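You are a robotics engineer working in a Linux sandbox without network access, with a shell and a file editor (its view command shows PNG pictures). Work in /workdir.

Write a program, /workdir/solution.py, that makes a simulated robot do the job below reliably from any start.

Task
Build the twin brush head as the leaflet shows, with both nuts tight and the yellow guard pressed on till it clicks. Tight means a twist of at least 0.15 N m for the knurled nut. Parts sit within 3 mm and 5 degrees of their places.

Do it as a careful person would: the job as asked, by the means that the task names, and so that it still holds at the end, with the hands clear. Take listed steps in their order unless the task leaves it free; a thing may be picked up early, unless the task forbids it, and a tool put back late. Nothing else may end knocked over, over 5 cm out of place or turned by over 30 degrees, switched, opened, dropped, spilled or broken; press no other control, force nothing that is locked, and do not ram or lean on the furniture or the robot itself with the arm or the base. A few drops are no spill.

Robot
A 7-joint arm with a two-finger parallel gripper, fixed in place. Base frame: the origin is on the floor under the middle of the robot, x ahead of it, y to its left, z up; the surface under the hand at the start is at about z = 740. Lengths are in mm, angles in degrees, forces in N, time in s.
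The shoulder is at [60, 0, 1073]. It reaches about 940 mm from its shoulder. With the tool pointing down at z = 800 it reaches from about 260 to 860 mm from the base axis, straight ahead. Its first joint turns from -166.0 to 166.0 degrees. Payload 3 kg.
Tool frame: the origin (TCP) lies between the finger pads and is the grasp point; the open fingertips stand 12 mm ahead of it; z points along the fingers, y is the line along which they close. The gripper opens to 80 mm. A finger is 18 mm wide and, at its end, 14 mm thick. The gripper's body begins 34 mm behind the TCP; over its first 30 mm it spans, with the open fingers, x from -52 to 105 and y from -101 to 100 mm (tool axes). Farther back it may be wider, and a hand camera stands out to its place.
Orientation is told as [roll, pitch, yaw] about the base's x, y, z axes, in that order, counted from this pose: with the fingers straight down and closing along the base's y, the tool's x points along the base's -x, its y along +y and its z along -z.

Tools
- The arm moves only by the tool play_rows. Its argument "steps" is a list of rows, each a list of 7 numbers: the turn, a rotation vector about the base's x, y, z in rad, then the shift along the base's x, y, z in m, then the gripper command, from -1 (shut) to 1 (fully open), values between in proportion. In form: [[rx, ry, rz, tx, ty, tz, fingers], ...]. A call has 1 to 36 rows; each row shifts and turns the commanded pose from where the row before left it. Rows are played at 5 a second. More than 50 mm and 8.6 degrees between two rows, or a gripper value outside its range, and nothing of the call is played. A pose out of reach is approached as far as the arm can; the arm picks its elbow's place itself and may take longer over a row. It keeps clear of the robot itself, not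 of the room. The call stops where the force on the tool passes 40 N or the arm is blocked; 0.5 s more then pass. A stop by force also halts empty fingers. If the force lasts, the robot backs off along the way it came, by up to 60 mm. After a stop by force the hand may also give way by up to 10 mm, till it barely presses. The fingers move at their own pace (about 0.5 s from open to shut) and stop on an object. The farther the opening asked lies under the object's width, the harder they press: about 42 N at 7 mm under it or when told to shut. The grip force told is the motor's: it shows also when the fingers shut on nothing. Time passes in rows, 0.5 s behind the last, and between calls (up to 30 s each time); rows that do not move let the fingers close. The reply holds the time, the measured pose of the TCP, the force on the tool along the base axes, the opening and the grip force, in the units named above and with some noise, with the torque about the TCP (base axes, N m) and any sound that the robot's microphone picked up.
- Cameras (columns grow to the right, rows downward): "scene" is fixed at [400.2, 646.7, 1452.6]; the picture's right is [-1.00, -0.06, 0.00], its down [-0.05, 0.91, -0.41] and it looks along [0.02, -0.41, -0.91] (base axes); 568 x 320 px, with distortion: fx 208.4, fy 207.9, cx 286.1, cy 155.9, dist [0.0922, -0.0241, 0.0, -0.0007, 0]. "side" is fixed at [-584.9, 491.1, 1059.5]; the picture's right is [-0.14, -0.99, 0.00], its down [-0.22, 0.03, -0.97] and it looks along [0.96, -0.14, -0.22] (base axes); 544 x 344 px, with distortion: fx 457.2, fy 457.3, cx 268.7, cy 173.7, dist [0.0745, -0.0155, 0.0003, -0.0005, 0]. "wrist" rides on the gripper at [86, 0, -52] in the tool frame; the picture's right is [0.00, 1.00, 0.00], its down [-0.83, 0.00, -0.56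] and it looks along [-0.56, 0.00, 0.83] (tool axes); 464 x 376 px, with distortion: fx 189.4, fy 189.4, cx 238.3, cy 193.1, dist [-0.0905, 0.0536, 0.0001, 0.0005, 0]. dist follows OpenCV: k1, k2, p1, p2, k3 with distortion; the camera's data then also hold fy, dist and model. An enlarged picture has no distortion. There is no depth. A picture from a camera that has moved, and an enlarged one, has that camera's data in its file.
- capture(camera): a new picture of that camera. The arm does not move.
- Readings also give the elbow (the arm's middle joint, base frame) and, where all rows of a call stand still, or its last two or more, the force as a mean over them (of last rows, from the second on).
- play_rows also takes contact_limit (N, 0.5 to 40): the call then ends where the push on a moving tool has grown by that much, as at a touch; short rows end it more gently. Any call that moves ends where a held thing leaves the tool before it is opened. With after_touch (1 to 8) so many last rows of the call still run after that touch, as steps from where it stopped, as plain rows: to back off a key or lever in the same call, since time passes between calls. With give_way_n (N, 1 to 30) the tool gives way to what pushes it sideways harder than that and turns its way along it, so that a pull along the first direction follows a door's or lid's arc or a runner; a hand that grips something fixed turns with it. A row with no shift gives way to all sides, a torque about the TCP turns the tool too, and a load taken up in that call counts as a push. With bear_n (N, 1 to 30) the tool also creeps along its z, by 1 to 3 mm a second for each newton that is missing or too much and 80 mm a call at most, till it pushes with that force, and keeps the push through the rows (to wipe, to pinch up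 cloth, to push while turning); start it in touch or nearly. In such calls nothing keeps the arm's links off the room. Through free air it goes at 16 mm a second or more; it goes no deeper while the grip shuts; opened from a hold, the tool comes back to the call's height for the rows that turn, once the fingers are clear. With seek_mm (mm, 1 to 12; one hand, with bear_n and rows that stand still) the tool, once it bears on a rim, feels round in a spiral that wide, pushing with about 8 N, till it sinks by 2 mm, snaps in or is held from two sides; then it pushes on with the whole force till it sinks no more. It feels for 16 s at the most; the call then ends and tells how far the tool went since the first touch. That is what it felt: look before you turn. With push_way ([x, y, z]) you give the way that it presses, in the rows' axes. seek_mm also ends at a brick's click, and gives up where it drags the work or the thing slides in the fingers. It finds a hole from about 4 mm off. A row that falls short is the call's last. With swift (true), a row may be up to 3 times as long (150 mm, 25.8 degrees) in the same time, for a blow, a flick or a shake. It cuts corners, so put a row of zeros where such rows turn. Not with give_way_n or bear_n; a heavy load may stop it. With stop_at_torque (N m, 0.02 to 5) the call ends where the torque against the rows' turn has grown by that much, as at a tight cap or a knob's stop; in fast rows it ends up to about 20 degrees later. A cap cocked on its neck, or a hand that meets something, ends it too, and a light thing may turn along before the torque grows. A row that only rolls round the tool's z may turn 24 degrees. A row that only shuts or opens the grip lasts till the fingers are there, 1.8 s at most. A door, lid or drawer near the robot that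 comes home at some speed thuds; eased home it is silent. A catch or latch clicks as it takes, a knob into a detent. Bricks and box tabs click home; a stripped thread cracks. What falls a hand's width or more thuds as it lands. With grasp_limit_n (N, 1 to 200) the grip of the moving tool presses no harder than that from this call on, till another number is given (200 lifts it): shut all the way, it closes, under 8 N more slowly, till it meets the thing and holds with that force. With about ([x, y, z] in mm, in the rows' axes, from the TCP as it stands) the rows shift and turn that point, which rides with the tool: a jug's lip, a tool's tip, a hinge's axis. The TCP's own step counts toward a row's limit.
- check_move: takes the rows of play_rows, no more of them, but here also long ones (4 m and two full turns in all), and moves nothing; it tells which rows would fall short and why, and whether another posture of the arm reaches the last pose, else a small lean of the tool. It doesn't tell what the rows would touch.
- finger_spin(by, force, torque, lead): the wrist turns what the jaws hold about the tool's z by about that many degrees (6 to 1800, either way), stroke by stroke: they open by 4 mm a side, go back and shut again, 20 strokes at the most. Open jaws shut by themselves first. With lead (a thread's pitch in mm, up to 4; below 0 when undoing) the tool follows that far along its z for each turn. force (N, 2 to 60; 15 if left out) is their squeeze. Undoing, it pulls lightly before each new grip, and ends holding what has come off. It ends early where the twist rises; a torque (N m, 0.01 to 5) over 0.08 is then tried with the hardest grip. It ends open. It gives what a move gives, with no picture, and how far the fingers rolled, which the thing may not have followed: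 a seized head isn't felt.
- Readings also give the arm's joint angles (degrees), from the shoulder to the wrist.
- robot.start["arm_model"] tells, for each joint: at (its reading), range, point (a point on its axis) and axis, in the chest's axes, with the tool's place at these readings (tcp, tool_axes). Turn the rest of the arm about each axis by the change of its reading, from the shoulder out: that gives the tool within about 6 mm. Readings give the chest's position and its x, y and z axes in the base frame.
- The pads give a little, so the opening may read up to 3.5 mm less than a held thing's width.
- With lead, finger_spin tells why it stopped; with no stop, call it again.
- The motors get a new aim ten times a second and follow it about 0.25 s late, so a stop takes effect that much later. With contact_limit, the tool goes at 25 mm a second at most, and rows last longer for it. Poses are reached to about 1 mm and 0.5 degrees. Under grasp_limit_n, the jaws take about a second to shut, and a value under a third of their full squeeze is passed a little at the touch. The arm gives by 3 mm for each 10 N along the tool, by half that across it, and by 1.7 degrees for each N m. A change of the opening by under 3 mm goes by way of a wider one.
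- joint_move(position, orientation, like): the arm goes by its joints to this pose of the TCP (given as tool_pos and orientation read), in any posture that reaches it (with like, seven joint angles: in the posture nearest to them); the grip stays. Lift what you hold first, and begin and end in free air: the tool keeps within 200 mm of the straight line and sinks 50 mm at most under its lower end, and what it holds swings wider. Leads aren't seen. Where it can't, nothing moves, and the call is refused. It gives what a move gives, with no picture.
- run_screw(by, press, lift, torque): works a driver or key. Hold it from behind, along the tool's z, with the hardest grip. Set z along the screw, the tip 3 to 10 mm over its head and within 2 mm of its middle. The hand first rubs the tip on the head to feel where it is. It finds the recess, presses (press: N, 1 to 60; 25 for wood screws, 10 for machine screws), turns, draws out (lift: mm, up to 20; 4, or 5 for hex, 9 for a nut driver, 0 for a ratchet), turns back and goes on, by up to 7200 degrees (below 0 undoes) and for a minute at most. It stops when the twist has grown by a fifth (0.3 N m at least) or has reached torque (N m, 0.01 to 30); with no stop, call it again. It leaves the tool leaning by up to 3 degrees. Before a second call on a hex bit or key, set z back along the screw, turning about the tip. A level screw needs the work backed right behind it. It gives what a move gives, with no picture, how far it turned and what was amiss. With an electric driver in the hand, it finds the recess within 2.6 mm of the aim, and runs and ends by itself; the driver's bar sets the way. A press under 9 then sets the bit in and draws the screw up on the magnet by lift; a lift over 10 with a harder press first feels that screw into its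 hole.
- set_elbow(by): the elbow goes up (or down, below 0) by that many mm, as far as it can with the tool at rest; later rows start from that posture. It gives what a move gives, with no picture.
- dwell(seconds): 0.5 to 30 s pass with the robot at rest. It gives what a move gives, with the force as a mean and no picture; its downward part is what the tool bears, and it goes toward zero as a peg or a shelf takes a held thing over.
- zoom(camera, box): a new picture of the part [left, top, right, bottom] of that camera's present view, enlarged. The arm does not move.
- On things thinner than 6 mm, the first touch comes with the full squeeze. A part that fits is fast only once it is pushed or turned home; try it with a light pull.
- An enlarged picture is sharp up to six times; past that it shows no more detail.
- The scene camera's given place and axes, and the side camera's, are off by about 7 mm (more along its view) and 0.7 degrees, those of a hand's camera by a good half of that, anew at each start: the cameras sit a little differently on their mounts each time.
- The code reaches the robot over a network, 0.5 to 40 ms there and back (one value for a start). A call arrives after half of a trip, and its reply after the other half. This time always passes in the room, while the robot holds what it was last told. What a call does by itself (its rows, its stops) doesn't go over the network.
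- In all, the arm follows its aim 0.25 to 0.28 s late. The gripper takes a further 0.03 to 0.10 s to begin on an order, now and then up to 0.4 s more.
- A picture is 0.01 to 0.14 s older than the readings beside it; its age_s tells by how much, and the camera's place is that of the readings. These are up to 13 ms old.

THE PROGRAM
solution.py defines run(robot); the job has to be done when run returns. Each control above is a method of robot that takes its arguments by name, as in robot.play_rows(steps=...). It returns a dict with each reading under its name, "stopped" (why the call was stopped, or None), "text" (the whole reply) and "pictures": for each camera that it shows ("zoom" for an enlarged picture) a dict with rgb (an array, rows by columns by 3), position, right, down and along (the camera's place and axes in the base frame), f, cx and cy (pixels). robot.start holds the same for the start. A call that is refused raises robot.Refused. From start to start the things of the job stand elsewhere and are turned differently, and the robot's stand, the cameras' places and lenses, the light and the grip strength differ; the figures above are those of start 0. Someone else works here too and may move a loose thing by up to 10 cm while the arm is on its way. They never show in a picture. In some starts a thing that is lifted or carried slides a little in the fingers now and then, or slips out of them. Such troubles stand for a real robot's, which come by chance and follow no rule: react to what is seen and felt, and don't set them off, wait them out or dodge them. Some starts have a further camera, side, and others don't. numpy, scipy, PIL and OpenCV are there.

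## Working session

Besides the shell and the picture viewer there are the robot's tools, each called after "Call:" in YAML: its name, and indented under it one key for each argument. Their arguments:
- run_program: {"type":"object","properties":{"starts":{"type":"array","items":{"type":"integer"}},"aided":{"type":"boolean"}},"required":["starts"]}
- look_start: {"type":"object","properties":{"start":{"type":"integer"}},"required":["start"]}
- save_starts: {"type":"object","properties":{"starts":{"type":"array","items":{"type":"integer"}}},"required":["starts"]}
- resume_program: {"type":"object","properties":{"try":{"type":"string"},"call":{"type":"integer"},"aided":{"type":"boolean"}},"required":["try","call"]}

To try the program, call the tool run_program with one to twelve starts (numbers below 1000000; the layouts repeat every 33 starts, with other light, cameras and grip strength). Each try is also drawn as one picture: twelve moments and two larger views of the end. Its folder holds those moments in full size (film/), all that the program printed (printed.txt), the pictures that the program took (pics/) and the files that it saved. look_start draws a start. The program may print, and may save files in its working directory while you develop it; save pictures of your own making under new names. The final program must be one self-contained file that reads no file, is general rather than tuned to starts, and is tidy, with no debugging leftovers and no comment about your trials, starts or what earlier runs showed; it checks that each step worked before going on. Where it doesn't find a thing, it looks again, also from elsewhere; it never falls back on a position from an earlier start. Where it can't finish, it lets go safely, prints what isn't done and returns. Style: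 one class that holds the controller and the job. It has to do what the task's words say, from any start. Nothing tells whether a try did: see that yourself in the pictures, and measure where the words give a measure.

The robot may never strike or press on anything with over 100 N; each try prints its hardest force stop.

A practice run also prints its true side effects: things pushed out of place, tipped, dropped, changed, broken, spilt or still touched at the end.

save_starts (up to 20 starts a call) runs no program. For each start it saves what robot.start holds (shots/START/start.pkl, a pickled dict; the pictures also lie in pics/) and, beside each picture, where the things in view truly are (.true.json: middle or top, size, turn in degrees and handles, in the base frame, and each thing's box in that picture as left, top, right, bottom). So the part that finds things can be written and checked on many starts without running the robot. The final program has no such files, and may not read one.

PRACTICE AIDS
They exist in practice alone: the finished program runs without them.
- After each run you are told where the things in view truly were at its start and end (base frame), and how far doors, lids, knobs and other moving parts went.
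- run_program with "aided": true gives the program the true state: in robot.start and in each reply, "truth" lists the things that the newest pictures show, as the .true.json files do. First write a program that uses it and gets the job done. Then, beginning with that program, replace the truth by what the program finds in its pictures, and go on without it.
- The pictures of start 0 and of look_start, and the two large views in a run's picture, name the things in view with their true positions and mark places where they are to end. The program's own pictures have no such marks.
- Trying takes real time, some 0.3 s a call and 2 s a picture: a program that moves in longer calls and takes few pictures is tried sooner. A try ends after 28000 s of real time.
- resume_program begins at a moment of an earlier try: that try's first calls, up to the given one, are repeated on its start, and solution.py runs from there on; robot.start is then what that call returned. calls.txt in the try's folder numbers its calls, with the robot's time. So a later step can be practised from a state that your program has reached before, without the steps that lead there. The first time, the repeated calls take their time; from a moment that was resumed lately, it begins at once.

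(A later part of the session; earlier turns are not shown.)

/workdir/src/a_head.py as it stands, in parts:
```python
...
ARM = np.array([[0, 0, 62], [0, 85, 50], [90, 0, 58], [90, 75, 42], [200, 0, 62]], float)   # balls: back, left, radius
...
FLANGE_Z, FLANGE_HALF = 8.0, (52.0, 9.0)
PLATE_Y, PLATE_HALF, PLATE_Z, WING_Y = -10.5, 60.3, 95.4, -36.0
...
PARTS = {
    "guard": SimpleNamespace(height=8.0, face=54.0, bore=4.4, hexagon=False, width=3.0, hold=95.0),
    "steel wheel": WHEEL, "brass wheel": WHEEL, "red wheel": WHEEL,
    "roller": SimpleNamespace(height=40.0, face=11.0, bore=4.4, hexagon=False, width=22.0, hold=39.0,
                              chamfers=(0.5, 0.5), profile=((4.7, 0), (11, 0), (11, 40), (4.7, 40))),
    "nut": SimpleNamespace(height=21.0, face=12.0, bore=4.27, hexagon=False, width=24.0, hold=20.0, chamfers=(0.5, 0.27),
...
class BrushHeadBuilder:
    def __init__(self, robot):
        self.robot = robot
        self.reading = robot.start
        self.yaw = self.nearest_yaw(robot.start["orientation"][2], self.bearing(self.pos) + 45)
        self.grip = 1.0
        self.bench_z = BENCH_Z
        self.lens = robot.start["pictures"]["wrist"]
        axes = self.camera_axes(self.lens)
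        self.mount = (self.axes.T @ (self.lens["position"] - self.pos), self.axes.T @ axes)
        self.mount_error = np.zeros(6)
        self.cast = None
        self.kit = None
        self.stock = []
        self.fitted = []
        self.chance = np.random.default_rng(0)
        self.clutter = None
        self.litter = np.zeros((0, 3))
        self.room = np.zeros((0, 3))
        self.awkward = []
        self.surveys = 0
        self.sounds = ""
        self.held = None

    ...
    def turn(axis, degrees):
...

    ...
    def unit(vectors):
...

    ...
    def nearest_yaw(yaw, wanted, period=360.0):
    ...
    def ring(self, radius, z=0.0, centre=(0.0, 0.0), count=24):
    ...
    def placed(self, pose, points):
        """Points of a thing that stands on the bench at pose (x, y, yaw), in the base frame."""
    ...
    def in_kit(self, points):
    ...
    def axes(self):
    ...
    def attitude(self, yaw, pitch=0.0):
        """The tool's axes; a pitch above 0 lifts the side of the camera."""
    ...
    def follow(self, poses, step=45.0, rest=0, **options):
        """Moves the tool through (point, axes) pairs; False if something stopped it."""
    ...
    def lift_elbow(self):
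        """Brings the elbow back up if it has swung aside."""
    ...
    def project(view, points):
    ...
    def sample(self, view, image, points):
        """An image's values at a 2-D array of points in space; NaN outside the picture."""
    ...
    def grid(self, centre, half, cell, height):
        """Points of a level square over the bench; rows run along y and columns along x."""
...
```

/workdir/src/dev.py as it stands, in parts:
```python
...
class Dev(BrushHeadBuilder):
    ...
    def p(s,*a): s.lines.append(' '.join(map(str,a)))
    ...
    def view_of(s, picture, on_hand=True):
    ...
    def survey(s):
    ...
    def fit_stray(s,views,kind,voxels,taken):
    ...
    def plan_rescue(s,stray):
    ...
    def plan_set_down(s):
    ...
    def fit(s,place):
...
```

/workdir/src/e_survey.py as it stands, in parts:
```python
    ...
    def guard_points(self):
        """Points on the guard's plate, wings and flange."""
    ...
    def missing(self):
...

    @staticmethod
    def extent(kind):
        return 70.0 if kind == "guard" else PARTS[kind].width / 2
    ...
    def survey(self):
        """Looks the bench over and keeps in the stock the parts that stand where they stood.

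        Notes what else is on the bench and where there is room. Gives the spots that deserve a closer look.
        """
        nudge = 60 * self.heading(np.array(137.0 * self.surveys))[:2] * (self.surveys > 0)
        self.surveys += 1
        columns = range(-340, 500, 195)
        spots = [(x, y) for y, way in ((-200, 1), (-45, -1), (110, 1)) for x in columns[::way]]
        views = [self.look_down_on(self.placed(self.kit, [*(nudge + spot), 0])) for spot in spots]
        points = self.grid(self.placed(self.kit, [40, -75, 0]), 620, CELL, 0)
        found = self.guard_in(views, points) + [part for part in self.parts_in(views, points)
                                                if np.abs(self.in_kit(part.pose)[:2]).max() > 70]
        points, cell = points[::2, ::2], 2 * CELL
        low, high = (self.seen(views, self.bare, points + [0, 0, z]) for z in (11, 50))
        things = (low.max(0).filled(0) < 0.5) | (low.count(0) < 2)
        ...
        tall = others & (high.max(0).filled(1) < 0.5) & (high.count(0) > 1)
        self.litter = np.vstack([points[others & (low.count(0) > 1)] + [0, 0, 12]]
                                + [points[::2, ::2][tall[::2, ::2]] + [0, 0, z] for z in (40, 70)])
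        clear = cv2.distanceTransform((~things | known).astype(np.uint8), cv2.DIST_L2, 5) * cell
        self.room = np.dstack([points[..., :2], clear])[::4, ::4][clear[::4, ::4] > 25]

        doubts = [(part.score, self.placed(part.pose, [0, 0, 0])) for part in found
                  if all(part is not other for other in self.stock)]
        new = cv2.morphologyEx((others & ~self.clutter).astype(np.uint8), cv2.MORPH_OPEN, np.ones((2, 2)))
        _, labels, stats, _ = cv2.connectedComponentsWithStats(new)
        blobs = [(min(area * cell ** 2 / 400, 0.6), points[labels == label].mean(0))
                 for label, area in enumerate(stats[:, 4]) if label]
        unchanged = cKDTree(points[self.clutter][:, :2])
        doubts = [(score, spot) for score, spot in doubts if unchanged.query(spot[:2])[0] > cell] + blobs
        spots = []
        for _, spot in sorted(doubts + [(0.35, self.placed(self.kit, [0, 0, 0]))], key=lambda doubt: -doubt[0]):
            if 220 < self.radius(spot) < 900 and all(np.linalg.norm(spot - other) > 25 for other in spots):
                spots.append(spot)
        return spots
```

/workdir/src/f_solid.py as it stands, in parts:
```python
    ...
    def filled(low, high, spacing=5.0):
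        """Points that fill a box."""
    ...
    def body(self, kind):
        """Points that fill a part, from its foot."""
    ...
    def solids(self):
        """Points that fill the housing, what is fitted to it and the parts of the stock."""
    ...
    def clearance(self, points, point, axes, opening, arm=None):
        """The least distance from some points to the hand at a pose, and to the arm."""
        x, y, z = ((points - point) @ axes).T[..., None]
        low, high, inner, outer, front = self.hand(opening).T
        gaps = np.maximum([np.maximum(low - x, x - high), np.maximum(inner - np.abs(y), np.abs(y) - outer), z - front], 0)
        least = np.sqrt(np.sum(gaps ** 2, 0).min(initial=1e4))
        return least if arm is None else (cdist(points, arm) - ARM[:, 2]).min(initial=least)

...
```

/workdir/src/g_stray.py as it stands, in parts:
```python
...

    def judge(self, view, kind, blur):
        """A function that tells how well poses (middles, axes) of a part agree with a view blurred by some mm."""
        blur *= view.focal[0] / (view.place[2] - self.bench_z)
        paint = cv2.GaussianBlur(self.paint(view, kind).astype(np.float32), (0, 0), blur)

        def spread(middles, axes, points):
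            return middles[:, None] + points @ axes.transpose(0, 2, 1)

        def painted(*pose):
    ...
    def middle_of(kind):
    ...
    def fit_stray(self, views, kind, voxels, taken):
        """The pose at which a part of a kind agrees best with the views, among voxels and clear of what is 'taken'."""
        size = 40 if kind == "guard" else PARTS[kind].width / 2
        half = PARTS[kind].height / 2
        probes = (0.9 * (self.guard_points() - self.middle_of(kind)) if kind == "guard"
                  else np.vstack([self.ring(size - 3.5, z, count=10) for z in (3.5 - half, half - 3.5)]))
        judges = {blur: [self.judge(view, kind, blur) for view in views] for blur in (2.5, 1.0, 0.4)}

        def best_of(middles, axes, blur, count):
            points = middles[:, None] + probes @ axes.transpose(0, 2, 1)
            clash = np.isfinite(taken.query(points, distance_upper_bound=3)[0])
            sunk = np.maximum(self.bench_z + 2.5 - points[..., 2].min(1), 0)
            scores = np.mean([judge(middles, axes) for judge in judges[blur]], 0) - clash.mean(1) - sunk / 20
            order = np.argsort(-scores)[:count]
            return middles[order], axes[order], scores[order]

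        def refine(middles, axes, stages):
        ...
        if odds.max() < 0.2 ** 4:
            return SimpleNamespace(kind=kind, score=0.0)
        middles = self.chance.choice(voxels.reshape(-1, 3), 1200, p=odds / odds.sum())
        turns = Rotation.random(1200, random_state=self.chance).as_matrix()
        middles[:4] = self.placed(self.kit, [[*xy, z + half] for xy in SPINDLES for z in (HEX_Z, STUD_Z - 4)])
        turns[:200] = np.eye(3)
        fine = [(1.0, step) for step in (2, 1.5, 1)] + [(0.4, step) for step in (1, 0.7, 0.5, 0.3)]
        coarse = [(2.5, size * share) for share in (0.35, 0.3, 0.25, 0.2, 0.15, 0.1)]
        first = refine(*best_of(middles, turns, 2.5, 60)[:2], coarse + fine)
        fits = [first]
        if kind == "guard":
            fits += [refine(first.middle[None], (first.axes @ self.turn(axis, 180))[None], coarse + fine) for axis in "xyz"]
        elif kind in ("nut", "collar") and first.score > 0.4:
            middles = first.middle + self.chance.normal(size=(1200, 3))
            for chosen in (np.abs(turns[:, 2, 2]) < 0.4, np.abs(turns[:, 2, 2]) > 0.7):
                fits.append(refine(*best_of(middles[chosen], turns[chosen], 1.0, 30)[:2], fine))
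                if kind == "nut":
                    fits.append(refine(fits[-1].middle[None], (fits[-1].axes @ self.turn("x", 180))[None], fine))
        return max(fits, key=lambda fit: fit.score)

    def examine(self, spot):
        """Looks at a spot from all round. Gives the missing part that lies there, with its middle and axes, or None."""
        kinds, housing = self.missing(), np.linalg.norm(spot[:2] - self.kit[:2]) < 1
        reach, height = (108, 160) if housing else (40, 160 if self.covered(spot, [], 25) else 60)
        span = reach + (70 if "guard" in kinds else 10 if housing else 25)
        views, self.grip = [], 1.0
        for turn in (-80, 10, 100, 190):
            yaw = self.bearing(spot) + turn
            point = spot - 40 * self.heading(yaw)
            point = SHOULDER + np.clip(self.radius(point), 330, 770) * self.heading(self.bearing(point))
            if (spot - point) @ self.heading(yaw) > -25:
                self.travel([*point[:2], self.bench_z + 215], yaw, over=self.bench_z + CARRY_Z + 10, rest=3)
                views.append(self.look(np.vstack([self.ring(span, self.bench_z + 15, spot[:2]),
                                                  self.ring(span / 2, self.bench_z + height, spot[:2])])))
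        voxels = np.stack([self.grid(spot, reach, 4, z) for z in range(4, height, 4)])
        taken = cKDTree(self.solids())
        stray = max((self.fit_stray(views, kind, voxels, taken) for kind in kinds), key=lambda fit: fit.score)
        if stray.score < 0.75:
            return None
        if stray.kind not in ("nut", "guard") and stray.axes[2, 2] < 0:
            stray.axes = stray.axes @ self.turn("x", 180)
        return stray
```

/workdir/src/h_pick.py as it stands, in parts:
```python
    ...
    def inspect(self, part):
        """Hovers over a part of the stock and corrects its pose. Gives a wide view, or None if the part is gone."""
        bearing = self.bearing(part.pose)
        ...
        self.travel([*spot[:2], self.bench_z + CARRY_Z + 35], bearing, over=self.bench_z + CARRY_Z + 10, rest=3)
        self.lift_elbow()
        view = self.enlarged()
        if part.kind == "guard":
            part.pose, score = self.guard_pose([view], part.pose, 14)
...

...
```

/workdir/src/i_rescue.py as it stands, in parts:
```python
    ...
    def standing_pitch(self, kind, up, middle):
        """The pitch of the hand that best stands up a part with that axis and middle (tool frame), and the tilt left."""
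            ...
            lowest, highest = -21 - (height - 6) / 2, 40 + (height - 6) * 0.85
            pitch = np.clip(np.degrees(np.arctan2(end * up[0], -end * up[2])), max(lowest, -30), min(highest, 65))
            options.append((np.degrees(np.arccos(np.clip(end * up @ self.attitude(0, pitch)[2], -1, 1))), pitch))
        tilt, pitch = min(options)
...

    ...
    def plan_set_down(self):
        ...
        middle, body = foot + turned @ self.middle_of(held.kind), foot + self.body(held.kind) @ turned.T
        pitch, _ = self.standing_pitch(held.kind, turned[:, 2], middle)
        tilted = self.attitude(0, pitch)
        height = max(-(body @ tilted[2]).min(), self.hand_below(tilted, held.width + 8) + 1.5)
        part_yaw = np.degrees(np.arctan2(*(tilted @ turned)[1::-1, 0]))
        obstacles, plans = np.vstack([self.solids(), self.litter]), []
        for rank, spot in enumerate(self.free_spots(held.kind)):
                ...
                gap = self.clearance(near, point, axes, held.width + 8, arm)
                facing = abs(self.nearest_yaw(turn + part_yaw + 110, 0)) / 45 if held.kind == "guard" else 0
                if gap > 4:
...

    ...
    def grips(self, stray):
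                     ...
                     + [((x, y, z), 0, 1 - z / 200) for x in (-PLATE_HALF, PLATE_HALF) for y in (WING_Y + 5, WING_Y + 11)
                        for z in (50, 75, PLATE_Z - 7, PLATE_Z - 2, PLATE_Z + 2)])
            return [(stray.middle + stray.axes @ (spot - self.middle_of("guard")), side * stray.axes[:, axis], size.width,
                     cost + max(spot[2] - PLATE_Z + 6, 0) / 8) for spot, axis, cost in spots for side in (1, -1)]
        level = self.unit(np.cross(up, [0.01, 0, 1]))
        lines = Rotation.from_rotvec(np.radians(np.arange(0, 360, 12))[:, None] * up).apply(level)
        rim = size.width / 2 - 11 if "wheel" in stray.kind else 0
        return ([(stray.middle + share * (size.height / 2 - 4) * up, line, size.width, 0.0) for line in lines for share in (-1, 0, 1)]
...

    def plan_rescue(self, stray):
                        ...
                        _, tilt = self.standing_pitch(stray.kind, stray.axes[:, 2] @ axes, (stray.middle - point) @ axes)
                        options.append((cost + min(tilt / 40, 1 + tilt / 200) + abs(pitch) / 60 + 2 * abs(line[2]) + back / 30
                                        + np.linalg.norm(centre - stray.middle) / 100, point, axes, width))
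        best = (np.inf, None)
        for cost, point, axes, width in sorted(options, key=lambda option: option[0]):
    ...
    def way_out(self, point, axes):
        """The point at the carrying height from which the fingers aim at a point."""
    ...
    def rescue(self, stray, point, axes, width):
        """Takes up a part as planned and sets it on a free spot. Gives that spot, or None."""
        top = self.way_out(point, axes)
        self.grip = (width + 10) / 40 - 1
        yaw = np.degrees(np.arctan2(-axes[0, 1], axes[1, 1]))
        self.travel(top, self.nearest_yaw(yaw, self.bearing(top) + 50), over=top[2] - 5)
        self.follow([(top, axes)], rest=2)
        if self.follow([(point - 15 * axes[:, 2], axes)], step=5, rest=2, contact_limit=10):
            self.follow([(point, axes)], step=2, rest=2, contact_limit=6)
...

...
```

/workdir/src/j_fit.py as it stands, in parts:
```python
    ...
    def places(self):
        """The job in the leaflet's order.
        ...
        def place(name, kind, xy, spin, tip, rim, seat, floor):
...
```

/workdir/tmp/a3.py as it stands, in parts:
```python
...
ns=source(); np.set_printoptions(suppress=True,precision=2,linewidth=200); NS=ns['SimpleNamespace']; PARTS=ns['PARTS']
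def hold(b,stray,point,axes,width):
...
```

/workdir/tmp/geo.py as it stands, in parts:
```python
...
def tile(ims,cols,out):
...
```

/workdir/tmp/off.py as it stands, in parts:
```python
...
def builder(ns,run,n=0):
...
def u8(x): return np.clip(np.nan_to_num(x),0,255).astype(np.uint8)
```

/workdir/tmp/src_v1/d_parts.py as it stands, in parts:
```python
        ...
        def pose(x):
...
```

```bash
cd /workdir && cat > tmp/a5.py <<'E'
exec(open('tmp/a3.py').read().split("for run in")[0])
np.set_printoptions(precision=1)
ims=[]
for n in (2,5,10,14,7,11,13,15):
    b,L=builder(ns,f'runs/017_start{n}',n)
    T=L[0]['truth']
    V=[b.view_of(l['pic']) for l in L if l['tag']=='survey']
    it=iter(V[:15]+V[-15:]); b.look_down_on=lambda t: next(it); b.survey(); b.fitted=b.places()[:L[0]['n']]; sp=b.survey()
    print(n,len(V),'missing',b.missing())
    moved=[t for t in T if np.abs(b.in_kit(t['centre'])[:2]).max()>30 and min(np.linalg.norm(p.pose[:2]-t['centre'][:2]) for p in b.stock)>8]
    print('   moved',[(t['name'].split()[-1],t['tilt'],*b.in_kit(t['centre']).round().astype(int).tolist(),'spot',int(np.argmin([np.linalg.norm((s-t['centre'])[:2]) for s in sp])),int(min(np.linalg.norm((s-t['centre'])[:2]) for s in sp))) for t in moved])
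    print('   spots',[b.in_kit(s)[:2].round().astype(int).tolist() for s in sp])
    V=V[-15:]
    points=b.grid(b.placed(b.kit,[40,-75,0]),620,4,20)
    seen=b.seen(V,b.deep_yellow,points); heap=cv2.GaussianBlur(seen.mean(0).filled(0),(0,0),6); c=points[np.unravel_index(heap.argmax(),heap.shape)]
    print('   guard at',b.in_kit(c),'spot dist',[int(np.linalg.norm((s-c)[:2])) for s in sp if np.linalg.norm((s-c)[:2])<100])
    def off(v):
        u=b.project(v,c)/v.rgb.shape[1::-1]; return np.abs(u-.5).max()
    V=sorted(V,key=off)[:4]
    taken=ns['cKDTree'](b.solids())
    vox=np.stack([b.grid(c,40,4,z) for z in range(4,60,4)])
    for rep in range(3):
        t0=time.time(); f=b.fit_stray(V,'guard',vox,taken); print('     ',round(f.score,2),f.middle-c,f.axes[2].round(2).tolist(),f.axes[:,2],f'{time.time()-t0:.1f}s')
    v=V[0]; im=u8((v.rgb/255)**.7*255)
    P=b.project(v,f.middle+(b.guard_points()-b.middle_of('guard'))@f.axes.T)
    for u in P: cv2.circle(im,tuple(np.rint(u).astype(int)),3,(255,0,255),-1)
    x,y=b.project(v,c).astype(int); im=cv2.copyMakeBorder(im,200,200,200,200,0); ims.append(cv2.resize(im[y:y+400,x:x+400],(300,300)))
    plan=b.plan_rescue(f); print('      plan',None if plan is None else ((plan[0]-f.middle)@f.axes,'dir',plan[1][:,2],'line',plan[1][:,1]))
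tile(ims,4,'tmp/v.png')
E
python3 tmp/a5.py
```

```text
2 30 missing ['guard', 'red wheel', 'roller', 'collar']
   moved [('collar', 0, -20, -121, 7, 'spot', 1, 0), ('collar', 0, 88, -81, 7, 'spot', 10, 2), ('wheel', 9, -104, -3, 9, 'spot', 0, 1), ('roller', 90, 203, 171, 11, 'spot', 7, 6), ('roller', 90, 167, -351, -729, 'spot', 10, 280)]
   spots [[-104, -1], [-19, -120], [584, -180], [615, -18], [627, 40], [535, 240], [164, -56], [203, 177], [582, -4], [0, 0], [87, -82], [698, 58]]
   guard at [175.8 -52.6  20. ] spot dist [12, 93]
      0.9 [-13.3  -2.9  21.7] [-0.08, 0.95, -0.31] [-0.1 -0.9 -0.3] 0.6s
      0.87 [-13.2   2.3  18.4] [0.57, -0.81, -0.12] [-0.2 -1.  -0.1] 0.6s
      0.9 [-13.1  -1.9  22.8] [-0.08, 0.95, -0.3] [-0.1 -0.9 -0.3] 0.6s
      plan None
5 30 missing ['guard', 'red wheel', 'roller', 'nut', 'collar']
   moved [('collar', 0, -79, -88, 7, 'spot', 9, 1), ('collar', 0, 55, 8, 47, 'spot', 10, 55), ('wheel', 15, -54, -116, 12, 'spot', 1, 3), ('roller', 0, 96, -102, 20, 'spot', 0, 1), ('roller', 76, 96, -62, 15, 'spot', 8, 3), ('nut', 0, 277, 59, 10, 'spot', 7, 70)]
   spots [[96, -103], [-54, -119], [590, -179], [615, -18], [625, 37], [547, 236], [445, -233], [207, 55], [97, -58], [-80, -89], [0, 0], [-236, -241], [578, -5]]
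   guard at [228.  65.  20.] spot dist [23]
      0.82 [-3.4 13.4 43. ] [0.91, 0.41, -0.05] [ 0.1  1.  -0.1] 0.6s
      0.8 [-9.3 15.6 26.8] [-0.03, 0.26, 0.96] [-0.2 -0.2  1. ] 0.6s
      0.8 [-11.9  13.8  24.2] [-0.02, 0.12, 0.99] [-0.1 -0.1  1. ] 0.6s
      plan (array([-0.1,  0. , 48.7]), 'dir', array([ 0.1,  0.1, -1. ]), 'line', array([0.8, 0.5, 0.1]))
10 30 missing ['guard', 'red wheel', 'roller', 'nut', 'collar']
   moved [('collar', 0, 109, -17, 6, 'spot', 0, 0), ('collar', 180, -96, -29, 6, 'spot', 8, 31), ('collar', 0, -173, -191, 6, 'spot', 1, 0), ('wheel', 23, -110, -7, 15, 'spot', 8, 5), ('roller', 90, 267, 120, 10, 'spot', 6, 2), ('nut', 0, 254, -184, 9, 'spot', 2, 0), ('nut', 180, 369, -21, 9, 'spot', 3, 1)]
   spots [[110, -17], [-172, -191], [254, -185], [370, -21], [608, -220], [650, -136], [265, 121], [176, 73], [-114, -4], [148, 51], [0, 0], [604, -58]]
   guard at [176.2  72.8  20. ] spot dist [0, 35]
      0.9 [-7.   4.7 29.9] [0.86, -0.5, 0.0] [-0.9 -0.4  0. ] 0.6s
      0.9 [-7.4  4.8 30. ] [0.87, -0.5, -0.0] [-0.9 -0.4 -0. ] 0.6s
      0.88 [-8.7 -0.3 26.1] [0.01, 0.42, 0.91] [-0.1  0.4  0.9] 0.6s
      plan (array([ 60.3, -19.9,  42.6]), 'dir', array([ 0. , -0.1, -1. ]), 'line', array([-1. , -0.2,  0. ]))
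14 30 missing ['guard', 'red wheel', 'roller', 'nut', 'collar']
   moved [('collar', 90, 156, -132, 12, 'spot', 7, 5), ('wheel', 46, -90, -46, 24, 'spot', 9, 10), ('collar', 0, -41, -133, 7, 'spot', 0, 0), ('wheel', 0, -68, 125, 7, 'spot', 2, 1), ('roller', 90, 147, 125, 11, 'spot', 8, 43), ('roller', 0, 89, -210, 20, 'spot', 1, 1), ('nut', 17, 175, 97, 13, 'spot', 10, 10)]
   spots [[-41, -133], [88, -211], [-69, 124], [569, -186], [695, 78], [625, 44], [528, 254], [156, -127], [189, 117], [-99, -41], [179, 87], [0, 0], [-28, -236]]
   guard at [187.  106.1  20. ] spot dist [11, 20]
      0.86 [-14.   12.8  29.1] [-0.81, -0.59, 0.02] [-0.1  1.   0. ] 0.7s
      0.85 [-13.4  -0.2  26.3] [-0.02, 0.29, 0.96] [-0.3 -0.   1. ] 0.8s
      0.84 [-22.5  -2.5  25. ] [0.05, -0.23, 0.97] [-0.2 -0.1  1. ] 0.6s
      plan (array([ 0.1,  0. , 43.7]), 'dir', array([ 0.2,  0. , -1. ]), 'line', array([-1. , -0. , -0.2]))
7 30 missing ['guard', 'red wheel', 'roller', 'nut', 'collar']
   moved [('collar', 0, 105, -39, 7, 'spot', 2, 2), ('wheel', 180, -54, -134, 7, 'spot', 3, 1), ('collar', 0, 124, -122, 7, 'spot', 1, 0), ('roller', 90, 133, -7, 11, 'spot', 4, 24), ('roller', 90, 88, -142, 11, 'spot', 9, 5), ('nut', 0, 400, 9, 10, 'spot', 0, 0), ('nut', 0, 149, -24, 10, 'spot', 4, 1)]
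   spots [[401, 8], [123, -122], [105, -41], [-53, -134], [149, -26], [630, -22], [600, -184], [176, 156], [449, -241], [83, -143], [-230, -242], [0, 0], [708, 23]]
   guard at [229.8 187.8  20. ] spot dist [61]
      0.85 [23.  50.1 21.4] [-0.64, -0.76, -0.09] [ 0.7  0.7 -0.1] 0.8s
      0.86 [29.2 44.7 16.9] [-0.54, -0.83, -0.1] [ 0.8  0.7 -0.1] 0.8s
      0.85 [27.6 34.4 18.5] [-0.55, -0.82, -0.14] [ 0.9  0.4 -0.1] 0.7s
      plan None
11 30 missing ['guard', 'steel wheel', 'red wheel', 'roller', 'nut', 'collar']
   moved [('wheel', 0, -239, 111, 6, 'spot', 1, 2), ('collar', 0, -101, 20, 6, 'spot', 0, 1), ('wheel', 0, -341, -30, 6, 'spot', 7, 1), ('collar', 0, -117, -46, 6, 'spot', 8, 21), ('wheel', 26, -106, -63, 16, 'spot', 8, 2), ('collar', 0, 107, 6, 6, 'spot', 2, 0), ('roller', 0, 39, -202, 19, 'spot', 4, 0), ('nut', 180, 308, -61, 9, 'spot', 6, 1), ('nut', 180, 115, -61, 9, 'spot', 3, 0)]
   spots [[-100, 19], [-238, 109], [108, 7], [114, -61], [38, -201], [162, 81], [308, -63], [-340, -32], [-108, -65], [565, -189], [626, 36], [634, -10], [0, 0]]
   guard at [183.7  97.2  20. ] spot dist [27]
      0.94 [-22.5  15.9  22.6] [0.02, -0.03, 1.0] [0. 0. 1.] 1.1s
      0.94 [-23.1  14.8  26.6] [0.0, 0.01, 1.0] [-0. -0.  1.] 1.0s
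      0.94 [-22.8  15.   27.3] [0.0, 0.01, 1.0] [-0. -0.  1.] 1.1s
      plan (array([ 0. , -0. , 43.7]), 'dir', array([ 0.,  0., -1.]), 'line', array([0.7, 0.7, 0. ]))
13 30 missing ['red wheel', 'roller', 'nut', 'collar']
   moved [('wheel', 0, -110, -47, 7, 'spot', 2, 0), ('collar', 180, -177, -227, 7, 'spot', 3, 2), ('wheel', 0, 27, 113, 7, 'spot', 6, 2), ('collar', 0, 181, -143, 7, 'spot', 5, 1), ('roller', 0, 273, -136, 20, 'spot', 4, 0), ('roller', 90, 102, -55, 11, 'spot', 9, 3), ('nut', 0, 205, -54, 10, 'spot', 1, 1), ('nut', 0, 421, -144, 10, 'spot', 0, 0)]
   spots [[420, -144], [204, -55], [-110, -47], [-175, -228], [273, -136], [180, -144], [29, 112], [573, -181], [663, -5], [102, -52], [0, 0]]
   guard at [195.5   7.1  20. ] spot dist [62]
      0.75 [-27.9  -5.1  43.5] [-0.11, -0.16, 0.98] [-0.1 -0.1  1. ] 0.7s
      0.78 [-27.3  -5.2  33.6] [0.04, -0.17, 0.98] [ 0.  -0.2  1. ] 0.7s
      0.74 [-22.6   0.5  44.8] [0.05, -0.15, 0.99] [ 0.  -0.2  1. ] 0.7s
      plan (array([ 0.3,  0. , 48.7]), 'dir', array([ 0. ,  0.2, -1. ]), 'line', array([-0.1, -1. , -0.2]))
15 30 missing ['guard', 'red wheel', 'roller', 'nut', 'collar']
   moved [('collar', 0, 7, -144, 7, 'spot', 2, 0), ('collar', 0, 47, -108, 7, 'spot', 1, 1), ('wheel', 0, -116, -24, 7, 'spot', 3, 0), ('wheel', 0, -144, 91, 7, 'spot', 4, 0), ('roller', 90, 156, -18, 11, 'spot', 11, 5), ('roller', 90, 250, 34, 11, 'spot', 10, 5), ('nut', 90, 253, 182, 12, 'spot', 12, 11), ('nut', 90, 349, -66, 12, 'spot', 9, 5)]
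   spots [[139, 74], [49, -109], [8, -144], [-116, -24], [-144, 92], [600, -179], [453, -237], [712, 33], [647, -13], [352, -61], [250, 39], [156, -12], [253, 193], [0, 0], [-223, -236], [587, -8]]
   guard at [135.9  77.9  20. ] spot dist [5, 91]
      1.0 [-7.4  1.7 25.5] [-0.01, 0.0, 1.0] [-0. -0.  1.] 0.9s
      1.0 [-7.5  2.1 26.7] [-0.01, 0.01, 1.0] [-0. -0.  1.] 0.8s
      1.0 [-7.5  1.7 27.9] [-0.01, -0.01, 1.0] [ 0. -0.  1.] 0.8s
      plan (array([-0. , -0. , 43.7]), 'dir', array([-0.,  0., -1.]), 'line', array([ 0.7, -0.7, -0. ]))
```

View /workdir/tmp/v.png

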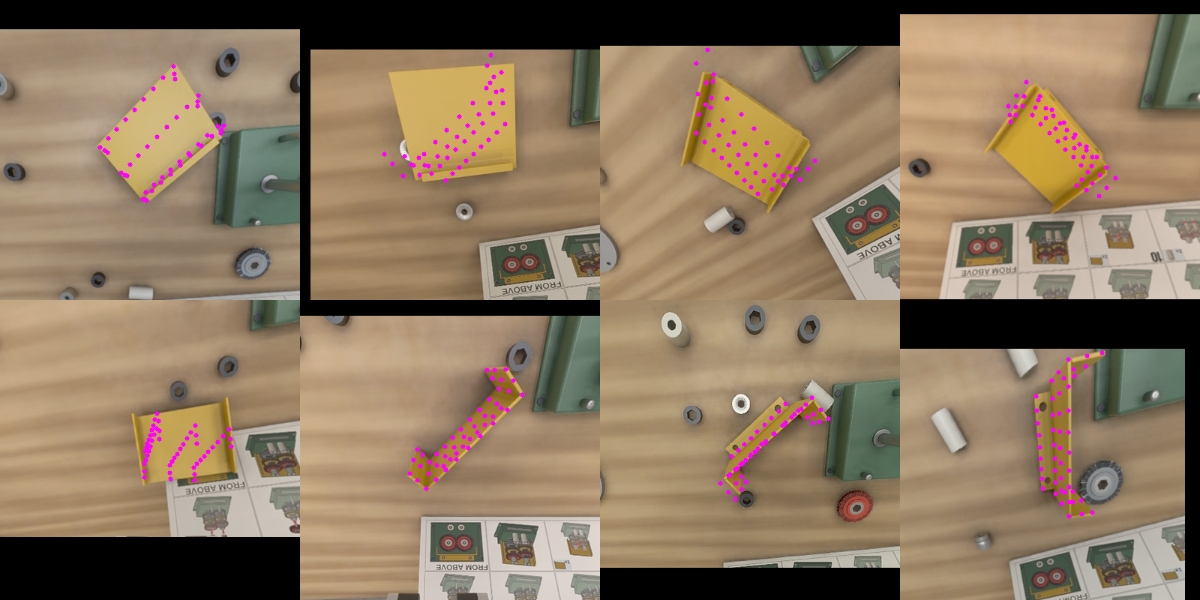

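```bash
cd /workdir && python3 - <<'E'
s=open('src/g_stray.py').read()
a=s.index("    def judge("); b=s.index("    @staticmethod\n    def middle_of")
s=s[:a]+'''    def guard_rims(self):
        """Points and tangents along the edges of the guard, from its middle."""
        x, y = FLANGE_HALF
        paths = [[(side * PLATE_HALF, *yz) for yz in ((PLATE_Y, 0), (WING_Y, 0), (WING_Y, PLATE_Z), (PLATE_Y, PLATE_Z), (PLATE_Y, 0))]
                 for side in (-1, 1)]
        paths += [[(-PLATE_HALF, PLATE_Y, z), (PLATE_HALF, PLATE_Y, z)] for z in (0, PLATE_Z)]
        paths += [[(-x, -y, z), (-x, y, z), (x, y, z), (x, -y, z)] for z in (0, FLANGE_Z)]
        lines = [np.linspace(a, b, int(np.linalg.norm(np.subtract(a, b)) / 12) + 3)[1:-1] for path in paths for a, b in zip(path, path[1:])]
        tangents = [np.tile(self.unit(line[-1] - line[0]), (len(line), 1)) for line in lines]
        return np.vstack(lines) - self.middle_of("guard"), np.vstack(tangents)

    def judge(self, view, kind, blur):
        """A function that tells how well poses (middles, axes) of a part agree with a view blurred by some mm."""
        blur *= view.focal[0] / (view.place[2] - self.bench_z)
        paint = cv2.GaussianBlur(self.paint(view, kind).astype(np.float32), (0, 0), blur)
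        slopes = np.gradient(cv2.GaussianBlur(np.log(view.rgb + 8), (0, 0), blur) * blur, axis=(1, 0))

        def spread(middles, axes, points):
            return middles[:, None] + points @ axes.transpose(0, 2, 1)

        def painted(*pose):
            return np.nan_to_num(self.sample(view, paint, spread(*pose))).mean(1)

        def outlined(middles, axes, points, tangents):
            edge = spread(middles, axes, points)
            along = self.unit(self.project(view, spread(middles, axes, points + tangents / 2)) - self.project(view, edge))
            right, down = (np.nan_to_num(self.sample(view, slope, edge)) for slope in slopes)
            crossing = (np.linalg.norm(right * along[..., 1:] - down * along[..., :1], axis=2)
                        - np.linalg.norm(right * along[..., :1] + down * along[..., 1:], axis=2))
            return np.tanh(np.maximum(crossing, 0) / 0.07)

        if kind == "guard":
            walls, rims = 0.95 * (self.guard_points() - self.middle_of(kind)), self.guard_rims()
            return lambda *pose: 0.5 * painted(*pose, walls) + 0.6 * outlined(*pose, *rims).mean(1)
        radius, half = PARTS[kind].width / 2, PARTS[kind].height / 2
        inside = np.vstack([self.ring(r, z, count=10) for r in (0.6 * radius, radius - 2) for z in (2 - half, 0, half - 2)])
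        outside = np.vstack([self.ring(radius + 2, count=20)] + [self.filled((0, y, -half), (0, y, half))
                                                                 for y in (-radius - 2, radius + 2)])
        outside[:20, 2] = -(half + 2) * np.sign(outside[:20, 0])
        points, tangents, normals = self.rims(kind)

        def agreement(middles, axes):
            up, ray = axes[..., 2], self.unit(view.place - middles)
            side = self.unit(np.cross(up, ray))
            axes = np.stack([np.cross(side, up), side, up], 2)
            sight = np.einsum("nij,ni->nj", axes, ray)
            shown = np.einsum("mkj,nj->nmk", normals, sight).max(2) > 0.1
            edges = np.sum(outlined(middles, axes, points, tangents) * shown, 1) / shown.sum(1)
            facing = axes * np.stack([np.ones(len(up)), np.ones(len(up)), np.sign(sight[:, 2])], 1)[:, None]
            return 0.6 * painted(middles, axes, inside) - 0.4 * painted(middles, facing, outside) + 0.6 * edges

        return agreement

'''+s[b:]
s=s.replace('''        judges = {blur: [self.judge(view, kind, blur) for view in views] for blur in (2.5, 1.0, 0.4)}
''','''        judges = {blur: [self.judge(view, kind, blur * (1 + (kind == "guard"))) for view in views] for blur in (2.5, 1.0, 0.4)}
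''')
a=s.index("        first = refine("); b=s.index("            middles = first.middle + self.chance")
s=s[:a]+'''        first = refine(*best_of(middles, turns, 2.5, 60)[:2], coarse + fine)
        fits = [first]
        if kind == "guard":
            for resting in ((0, 0), (180, 0), (90, 0), (-102, 0), (0, 90), (0, -90)):
                turns = Rotation.from_euler("xyz", [(*resting, yaw) for yaw in np.arange(0, 360, 0.3)], degrees=True).as_matrix()
                middles[:, 2] = self.bench_z + 3 - (probes @ turns[0, 2]).min()
                fits.append(refine(*best_of(middles, turns, 2.5, 30)[:2], coarse + fine))
            best = max(fits, key=lambda fit: fit.score)
            fits += [refine(best.middle[None], (best.axes @ self.turn("y", angle))[None], coarse + fine) for angle in (90, 180, 270)]
        elif kind in ("nut", "collar") and first.score > 0.4:
'''+s[b:]
open('src/g_stray.py','w').write(s)
s=open('src/e_survey.py').read()
s=s.replace("(others & ~self.clutter).astype(np.uint8)","(others & ~self.clutter & (low.count(0) > 1)).astype(np.uint8)")
s=s.replace("        self.surveys += 1\n","        self.surveys, origin = self.surveys + 1, self.pos\n")
s=s.replace('''        for _, spot in sorted(doubts + [(0.35, self.placed(self.kit, [0, 0, 0]))], key=lambda doubt: -doubt[0]):
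''','''        doubts.append((0.35, self.placed(self.kit, [0, 0, 0])))
        for _, spot in sorted(doubts, key=lambda doubt: np.linalg.norm((doubt[1] - origin)[:2]) / 1000 - doubt[0]):
''')
open('src/e_survey.py','w').write(s)
E
sed -i 's/b.survey(); b.fitted/b.survey(); b.reading=dict(b.reading,tool_pos=b.placed(b.kit,[0,0,200])); b.fitted/; s/for u in P: cv2/for u in b.project(v,f.middle+b.guard_rims()[0]@f.axes.T): cv2/; /print(.   moved/d' tmp/a5.py; python3 tmp/a5.py
```

```text
2 30 missing ['guard', 'red wheel', 'roller', 'collar']
   spots [[-104, -1], [-19, -120], [164, -56], [0, 0], [203, 177], [87, -82]]
   guard at [175.8 -52.6  20. ] spot dist [12, 93]
      0.89 [-12.9   0.6  13.4] [-0.11, 0.99, -0.0] [-0.2 -1.  -0. ] 11.1s
      0.89 [-12.8   0.8  13.8] [-0.1, 0.99, 0.0] [-0.2 -1.   0. ] 10.7s
      0.89 [-12.6   0.4  13.2] [-0.1, 1.0, -0.0] [-0.1 -1.  -0. ] 11.8s
      plan None
5 30 missing ['guard', 'red wheel', 'roller', 'nut', 'collar']
   spots [[96, -103], [-54, -119], [97, -58], [207, 55], [0, 0], [-80, -89]]
   guard at [228.  65.  20.] spot dist [23]
      0.74 [-21.   16.4  15.9] [0.22, 0.98, 0.0] [-1.  0.  0.] 11.6s
      0.73 [-21.1  16.   17. ] [0.21, 0.98, 0.01] [-1.  0.  0.] 10.5s
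      0.74 [-21.   16.3  16.3] [0.22, 0.98, -0.01] [-1.  0. -0.] 9.7s
      plan None
10 30 missing ['guard', 'red wheel', 'roller', 'nut', 'collar']
   spots [[110, -17], [-172, -191], [254, -185], [-114, -4], [370, -21], [176, 73], [0, 0], [265, 121], [148, 51]]
   guard at [176.2  72.8  20. ] spot dist [0, 35]
      0.93 [-2.5 -5.3 -7.4] [-0.02, -0.98, -0.2] [ 0.5 -0.9 -0.2] 9.6s
      0.91 [-2.4 -4.8 -5.3] [-0.03, -0.98, -0.19] [ 0.5 -0.9 -0.2] 9.2s
      0.93 [-2.4 -5.4 -6.7] [-0.01, -0.98, -0.2] [ 0.5 -0.9 -0.2] 9.5s
      plan (array([ 60.3, -22.5,   2.7]), 'dir', array([-0.2,  0.4, -0.9]), 'line', array([-0.9, -0.5, -0. ]))
14 30 missing ['guard', 'red wheel', 'roller', 'nut', 'collar']
   spots [[-41, -133], [88, -211], [-69, 124], [-99, -41], [156, -127], [189, 117], [0, 0], [179, 87]]
   guard at [187.  106.1  20. ] spot dist [11, 20]
      0.86 [ 6.8  1.  -1.7] [-0.03, -0.95, -0.3] [ 1.   0.  -0.3] 8.8s
      0.85 [ 6.6  1.2 -0.9] [-0.03, -0.95, -0.31] [ 1.   0.  -0.3] 8.7s
      0.86 [ 6.9  0.7 -2. ] [-0.03, -0.96, -0.29] [ 1.   0.  -0.3] 9.2s
      plan (array([ 60.3, -22.4,   2.8]), 'dir', array([-0.5,  0. , -0.9]), 'line', array([ 0., -1., -0.]))
7 30 missing ['guard', 'red wheel', 'roller', 'nut', 'collar']
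   spots [[105, -41], [123, -122], [-53, -134], [401, 8], [149, -26], [83, -143], [176, 156], [0, 0]]
   guard at [229.8 187.8  20. ] spot dist [61]
      0.73 [27.7 45.8 19.4] [0.01, -0.9, 0.43] [ 0.6 -0.7  0.4] 8.0s
      0.73 [23.7 48.6 29.6] [0.12, 0.87, 0.47] [ 0.6 -0.6  0.5] 8.6s
      0.73 [22.5 48.9 31.2] [0.09, 0.87, 0.48] [ 0.6 -0.6  0.5] 9.3s
      plan (array([ 60.3, -18.7,  50.7]), 'dir', array([ 0.1,  0.1, -1. ]), 'line', array([-0.7, -0.7, -0.1]))
11 30 missing ['guard', 'steel wheel', 'red wheel', 'roller', 'nut', 'collar']
   spots [[-100, 19], [108, 7], [114, -61], [-238, 109], [162, 81], [38, -201], [308, -63], [-108, -65], [0, 0], [-340, -32]]
   guard at [183.7  97.2  20. ] spot dist [27]
      0.86 [-23.3  16.1  25.9] [0.01, -0.01, 1.0] [0. 0. 1.] 9.2s
      0.86 [-23.4  15.7  25.8] [0.01, -0.0, 1.0] [-0.  0.  1.] 8.7s
      0.86 [-23.1  15.6  24.8] [0.0, -0.0, 1.0] [0. 0. 1.] 8.3s
      plan (array([ 0. , -0. , 43.7]), 'dir', array([-0., -0., -1.]), 'line', array([ 0.7,  0.7, -0. ]))
13 30 missing ['red wheel', 'roller', 'nut', 'collar']
   spots [[-110, -47], [204, -55], [180, -144], [-175, -228], [273, -136], [29, 112], [420, -144], [102, -52], [0, 0]]
   guard at [195.5   7.1  20. ] spot dist [62]
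      0.59 [-27.5   3.6  38.1] [-0.0, -0.14, 0.99] [-0.  -0.1  1. ] 9.4s
      0.76 [-26.   -5.7  34.2] [-0.02, -0.01, 1.0] [-0. -0.  1.] 9.3s
      0.63 [-37.1  -7.   38.2] [0.01, -0.08, 1.0] [ 0.  -0.1  1. ] 9.2s
      plan (array([ 60.3, -21.1,  52.7]), 'dir', array([-0.,  0., -1.]), 'line', array([-1. ,  0.2,  0. ]))
15 30 missing ['guard', 'red wheel', 'roller', 'nut', 'collar']
   spots [[49, -109], [-116, -24], [139, 74], [8, -144], [-144, 92], [156, -12], [0, 0], [250, 39], [253, 193], [352, -61]]
   guard at [135.9  77.9  20. ] spot dist [5, 91]
      0.92 [-7.3  0.7 24.9] [-0.01, 0.0, 1.0] [-0. -0.  1.] 9.4s
      0.92 [-7.3  0.8 25.1] [-0.01, -0.0, 1.0] [-0. -0.  1.] 7.9s
      0.92 [-7.4  0.5 25.3] [-0.01, 0.0, 1.0] [-0. -0.  1.] 8.2s
      plan (array([-0. ,  0. , 43.7]), 'dir', array([ 0., -0., -1.]), 'line', array([ 0.7, -0.7,  0. ]))
```

View /workdir/tmp/v.png

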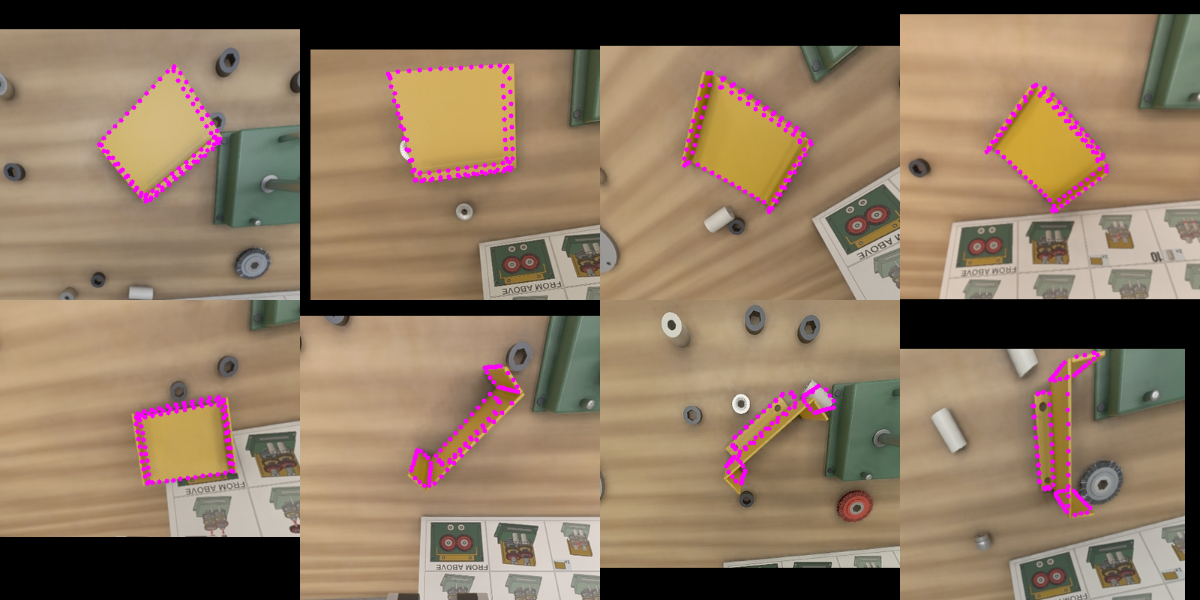

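```bash
cd /workdir && python3 - <<'E'
s=open('src/f_solid.py').read()
s=s.replace('''        """The least distance from some points to the hand at a pose, and to the arm."""''','''        """The least distance from some points to the hand at a pose. That to the arm, known less well, counts a third."""''')
s=s.replace("(cdist(points, arm) - ARM[:, 2]).min(initial=least)","((cdist(points, arm) - ARM[:, 2]) / 3).min(initial=least)")
open('src/f_solid.py','w').write(s)
E
cat > tmp/a6.py <<'E'
exec(open('tmp/a3.py').read().split("for run in")[0])
b,L=builder(ns,'runs/016_start9',9)
V=[b.view_of(l['pic']) for l in L if l['tag']=='survey'][:15]
it=iter(V); b.look_down_on=lambda t: next(it); b.survey(); b.stock=[]; b.fitted=b.places()[:16]
for name,kind,rest in (('face','guard',(90,0)),('back','guard',(-102,0)),('roller','roller',(90,0)),('nut','nut',(90,0)),('nutinv','nut',(180,0))):
  for xy in ((200,-50),(-200,-120),(250,100)):
    row=[]
    for yaw in range(0,360,45):
        A=b.turn('xyz',[*rest,yaw]); body=(b.body(kind)-b.middle_of(kind))@A.T
        s=NS(kind=kind,middle=b.placed(b.kit,[*xy,-body[:,2].min()+(1.5 if kind=='guard' else 0)]),axes=A)
        plan=b.plan_rescue(s)
        if plan is None: row.append('  -    '); continue
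        hold(b,s,*plan); d=b.plan_set_down()
        up=s.axes[:,2]@plan[1]
        row.append(f'{np.degrees(np.arcsin(plan[1][2,0])):3.0f}>'+('no ' if d is None else f'{np.degrees(np.arccos(up@b.attitude(0,d[3])[2])):3.0f}'))
    print(name,round(b.radius(s.middle)),' | '.join(row))
E
python3 tmp/a6.py
```

```text
face 501  48> 12 |  48> 12 |  36> 24 |   -     |  36> 24 |   -     |   -     |   -    
face 444   -     |   -     |  36> 24 |  36> 24 |  42> 18 |  48> 12 |  48> 12 |   -    
face 659  42> 18 |  36> 24 |   -     |   -     |   -     |   -     |   -     |   -    
back 501   6> 43 |  -6> 31 | -18> 19 | -24> 13 | -30>  7 | -30>  7 | -30>  7 | -30>  7
back 444 -30>  7 |  54> 18 |  -6> 31 | -18> 19 | -12> 25 | -18> 19 | -30>  7 | -30>  7
back 659   0> 72 | -18> 19 | -24> 13 | -30>  7 | -30>  7 | -24> 13 | -18> 19 |   0> 37
roller 501 -24>  1 | -24>  1 | -24>  1 | -24>  1 | -24>179 | -24>179 | -24>179 | -24>179
roller 444 -24>179 | -24>  1 | -12> 13 | -24>  1 | -24>  1 | -24>179 | -12>167 | -24>179
roller 659 -24>  1 | -24>  1 | -24>179 | -24>179 | -24>179 | -24>179 | -24>  1 | -24>  1
nut 501 -24> 14 | -24> 14 | -24> 14 | -24> 14 |  -0> 64 |   0> 42 | -24> 14 | -24> 14
nut 444 -18> 21 | -24> 14 |  -6> 36 | -24> 14 | -24> 14 |   0> 64 |  -6> 36 | -18> 21
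nut 659 -24> 14 | -24> 14 |  -6> 36 |   0> 64 |  -0> 64 | -18> 21 | -24> 14 | -24> 14
nutinv 501   0>132 |   0>132 |   0>132 |   0>132 |   0>132 |   0>132 |   0>132 |   0>132
nutinv 444   0>132 |   0>132 |   0>132 |   0>132 |   0>132 |   0>132 |   0>132 |   0>132
nutinv 659   0>132 |   0>132 |   0>132 |   0>132 |   0>132 |   0>132 |   0>132 |   0>132
```

```bash
cd /workdir && python3 - <<'E'
s=open('src/i_rescue.py').read()
s=s.replace('''            pitch = np.clip(np.degrees(np.arctan2(end * up[0], -end * up[2])), max(lowest, -30), min(highest, 65))
''','''            wanted = np.degrees(np.arctan2(end * up[0], -end * up[2])) if abs(up[1]) < 0.9 else 0.0
            pitch = np.clip(wanted, max(lowest, -30), min(highest, 65))
''')
s=s.replace("        pitch, _ = self.standing_pitch(held.kind, turned[:, 2], middle)","        pitch, tilt = self.standing_pitch(held.kind, turned[:, 2], middle)")
s=s.replace('''        part_yaw = np.degrees(np.arctan2(*(tilted @ turned)[1::-1, 0]))
''','''        best_turn = (90 if tilt > 60 else -110) - np.degrees(np.arctan2(*(tilted @ turned)[1::-1, 0]))
''')
s=s.replace("abs(self.nearest_yaw(turn + part_yaw + 110, 0)) / 45","abs(self.nearest_yaw(turn - best_turn, 0)) / 45")
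s=s.replace('''                        for z in (50, 75, PLATE_Z - 7, PLATE_Z - 2, PLATE_Z + 2)])
            return [(stray.middle + stray.axes @ (spot - self.middle_of("guard")), side * stray.axes[:, axis], size.width,
                     cost + max(spot[2] - PLATE_Z + 6, 0) / 8) for spot, axis, cost in spots for side in (1, -1)]
''','''                        for z in (50, 75, PLATE_Z - 7, PLATE_Z - 2, PLATE_Z + 2)]
                     + [((0, FLANGE_HALF[1] - 3, FLANGE_Z / 2), 2, 2.5)])
            return [(stray.middle + stray.axes @ (spot - self.middle_of("guard")), side * stray.axes[:, axis],
                     FLANGE_Z if axis == 2 else size.width, cost + max(spot[2] - PLATE_Z + 6, 0) / 8)
                    for spot, axis, cost in spots for side in (1, -1)]
''')
s=s.replace('''                        options.append((cost + min(tilt / 40, 1 + tilt / 200) + abs(pitch) / 60 + 2 * abs(line[2]) + back / 30
                                        + np.linalg.norm(centre - stray.middle) / 100, point, axes, width))
''','''                        tried = sum(np.linalg.norm(point - old[0]) < 10 and np.linalg.norm(axes - old[1]) < 0.3 for old in self.tried)
                        options.append((cost + np.interp(tilt, (0, 45, 95, 180), (0, 1.1, 1.3, 3.4)) + abs(pitch) / 60 + tried
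                                        + 2 * abs(line[2]) + back / 30 + np.linalg.norm(centre - stray.middle) / 100,
                                        point, axes, width))
''')
s=s.replace('''        top = self.way_out(point, axes)
        self.grip''','''        top = self.way_out(point, axes)
        self.tried.append((point, axes))
        self.grip''')
s=s.replace('''        self.follow([(top, axes)], rest=2)
        if self.follow([(point - 15''','''        self.lift_elbow()
        self.follow([(top, axes)], rest=2)
        if self.follow([(point - 15''')
open('src/i_rescue.py','w').write(s)
s=open('src/a_head.py').read()
s=s.replace("        self.awkward = []\n","        self.awkward = []\n        self.tried = []\n")
open('src/a_head.py','w').write(s)
s=open('src/g_stray.py').read()
s=s.replace("        if stray.score < 0.75:","        if stray.score < (0.7 if stray.kind == \"guard\" else 0.75):")
open('src/g_stray.py','w').write(s)
E
sed -i 's/for yaw in range(0,360,45):/for yaw in b.bearing(b.placed(b.kit,[*xy,0]))+np.arange(0,360,45):/' tmp/a6.py; python3 tmp/a6.py; python3 tmp/a3.py | grep -v down
```

```text
face 501  48> 12 |  42> 18 |   0> 90 |   0> 90 |   0> 90 |   0> 90 |   0> 90 |   0> 90
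face 444   0> 90 |  42> 18 |   0> 90 |  42> 18 |  48> 12 |   0> 90 |  -0> 90 |   0> 90
face 659  42> 18 |   0> 90 |  -0> 90 |   0> 90 |   0> 90 |   0> 90 |   0> 90 |   0> 90
back 501   0> 37 | -18> 19 | -18> 19 | -24> 13 | -30>  7 | -30>  7 | -30>  7 |   0> 72
back 444   0> 37 | -24> 13 | -12> 25 | -12> 25 | -30>  7 | -30>  7 | -30>  7 |   0> 72
back 659  -6> 31 | -30>  7 | -30>  7 | -30>  7 | -30>  7 | -24> 13 | -12> 25 |   0> 72
roller 501 -24>  1 | -24>  1 | -24>  1 | -24>179 | -24>179 | -24>179 | -24>179 | -24>  1
roller 444 -12> 13 | -24>  1 | -24>  1 | -18>173 | -12>167 | -24>179 | -24>179 | -18>  7
roller 659 -24>  1 | -24>179 | -24>179 | -24>179 | -24>179 | -24>  1 | -24>  1 | -24>  1
nut 501 -24> 14 | -24> 14 | -24> 14 |   0> 64 |   0> 42 |   0> 42 |  -0> 42 | -24> 14
nut 444 -24> 18 | -24> 14 | -24> 14 |   0> 64 |   0> 42 |  -0> 42 |   0> 42 |   0> 42
nut 659 -24> 14 |   0> 42 |   0> 42 |  -0> 65 |   0> 42 | -24> 14 | -24> 14 | -24> 14
nutinv 501 -24>108 | -24>108 | -24>108 | -24>108 | -24>108 | -24>108 | -24>108 | -24>108
nutinv 444 -24>108 | -24>108 | -24>108 | -24>108 | -24>108 | -24>108 | -24>108 | -24>108
nutinv 659 -24>108 | -24>108 | -24>108 | -24>108 | -24>108 | -24>108 | -24>108 | -24>108
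runs/016_start1 brass wheel r 808 0.5s (array([-0.59, -0.43,  6.96]), 'dir', array([ 0.08, -0.06, -0.99]), 'line', array([0.62, 0.79, 0.  ]))
runs/016_start1 collar r 861 0.7s (array([-2.3 , -1.67,  9.39]), 'dir', array([ 0.4 ,  0.04, -0.91]), 'line', array([ 0.1, -1. ,  0. ]))
runs/016_start3 nut r 871 1.4s None
runs/016_start3 collar r 807 0.6s (array([-0.72, -0.15,  6.96]), 'dir', array([ 0.1 , -0.04, -0.99]), 'line', array([0.35, 0.94, 0.  ]))
runs/016_start6 guard r 843 0.6s (array([ 0.28,  0.55, 43.6 ]), 'dir', array([ 0.19, -0.24, -0.95]), 'line', array([0.79, 0.61, 0.  ]))
runs/016_start8 steel wheel r 846 1.0s (array([-1.08, -1.87,  9.66]), 'dir', array([ 0.3 , -0.08, -0.95]), 'line', array([0.27, 0.96, 0.  ]))
runs/016_start8 red wheel r 816 0.9s (array([-1.18, -0.86,  9.85]), 'dir', array([ 0.14, -0.16, -0.98]), 'line', array([0.76, 0.65, 0.  ]))
runs/017_start10 collar r 255 0.6s (array([2.16, 0.  , 9.66]), 'dir', array([-0.31, -0.02, -0.95]), 'line', array([-0.06,  1.  ,  0.  ]))
runs/017_start11 steel wheel r 811 0.8s (array([-0.72, -0.15,  6.96]), 'dir', array([ 0.1 , -0.03, -0.99]), 'line', array([0.31, 0.95, 0.  ]))
```

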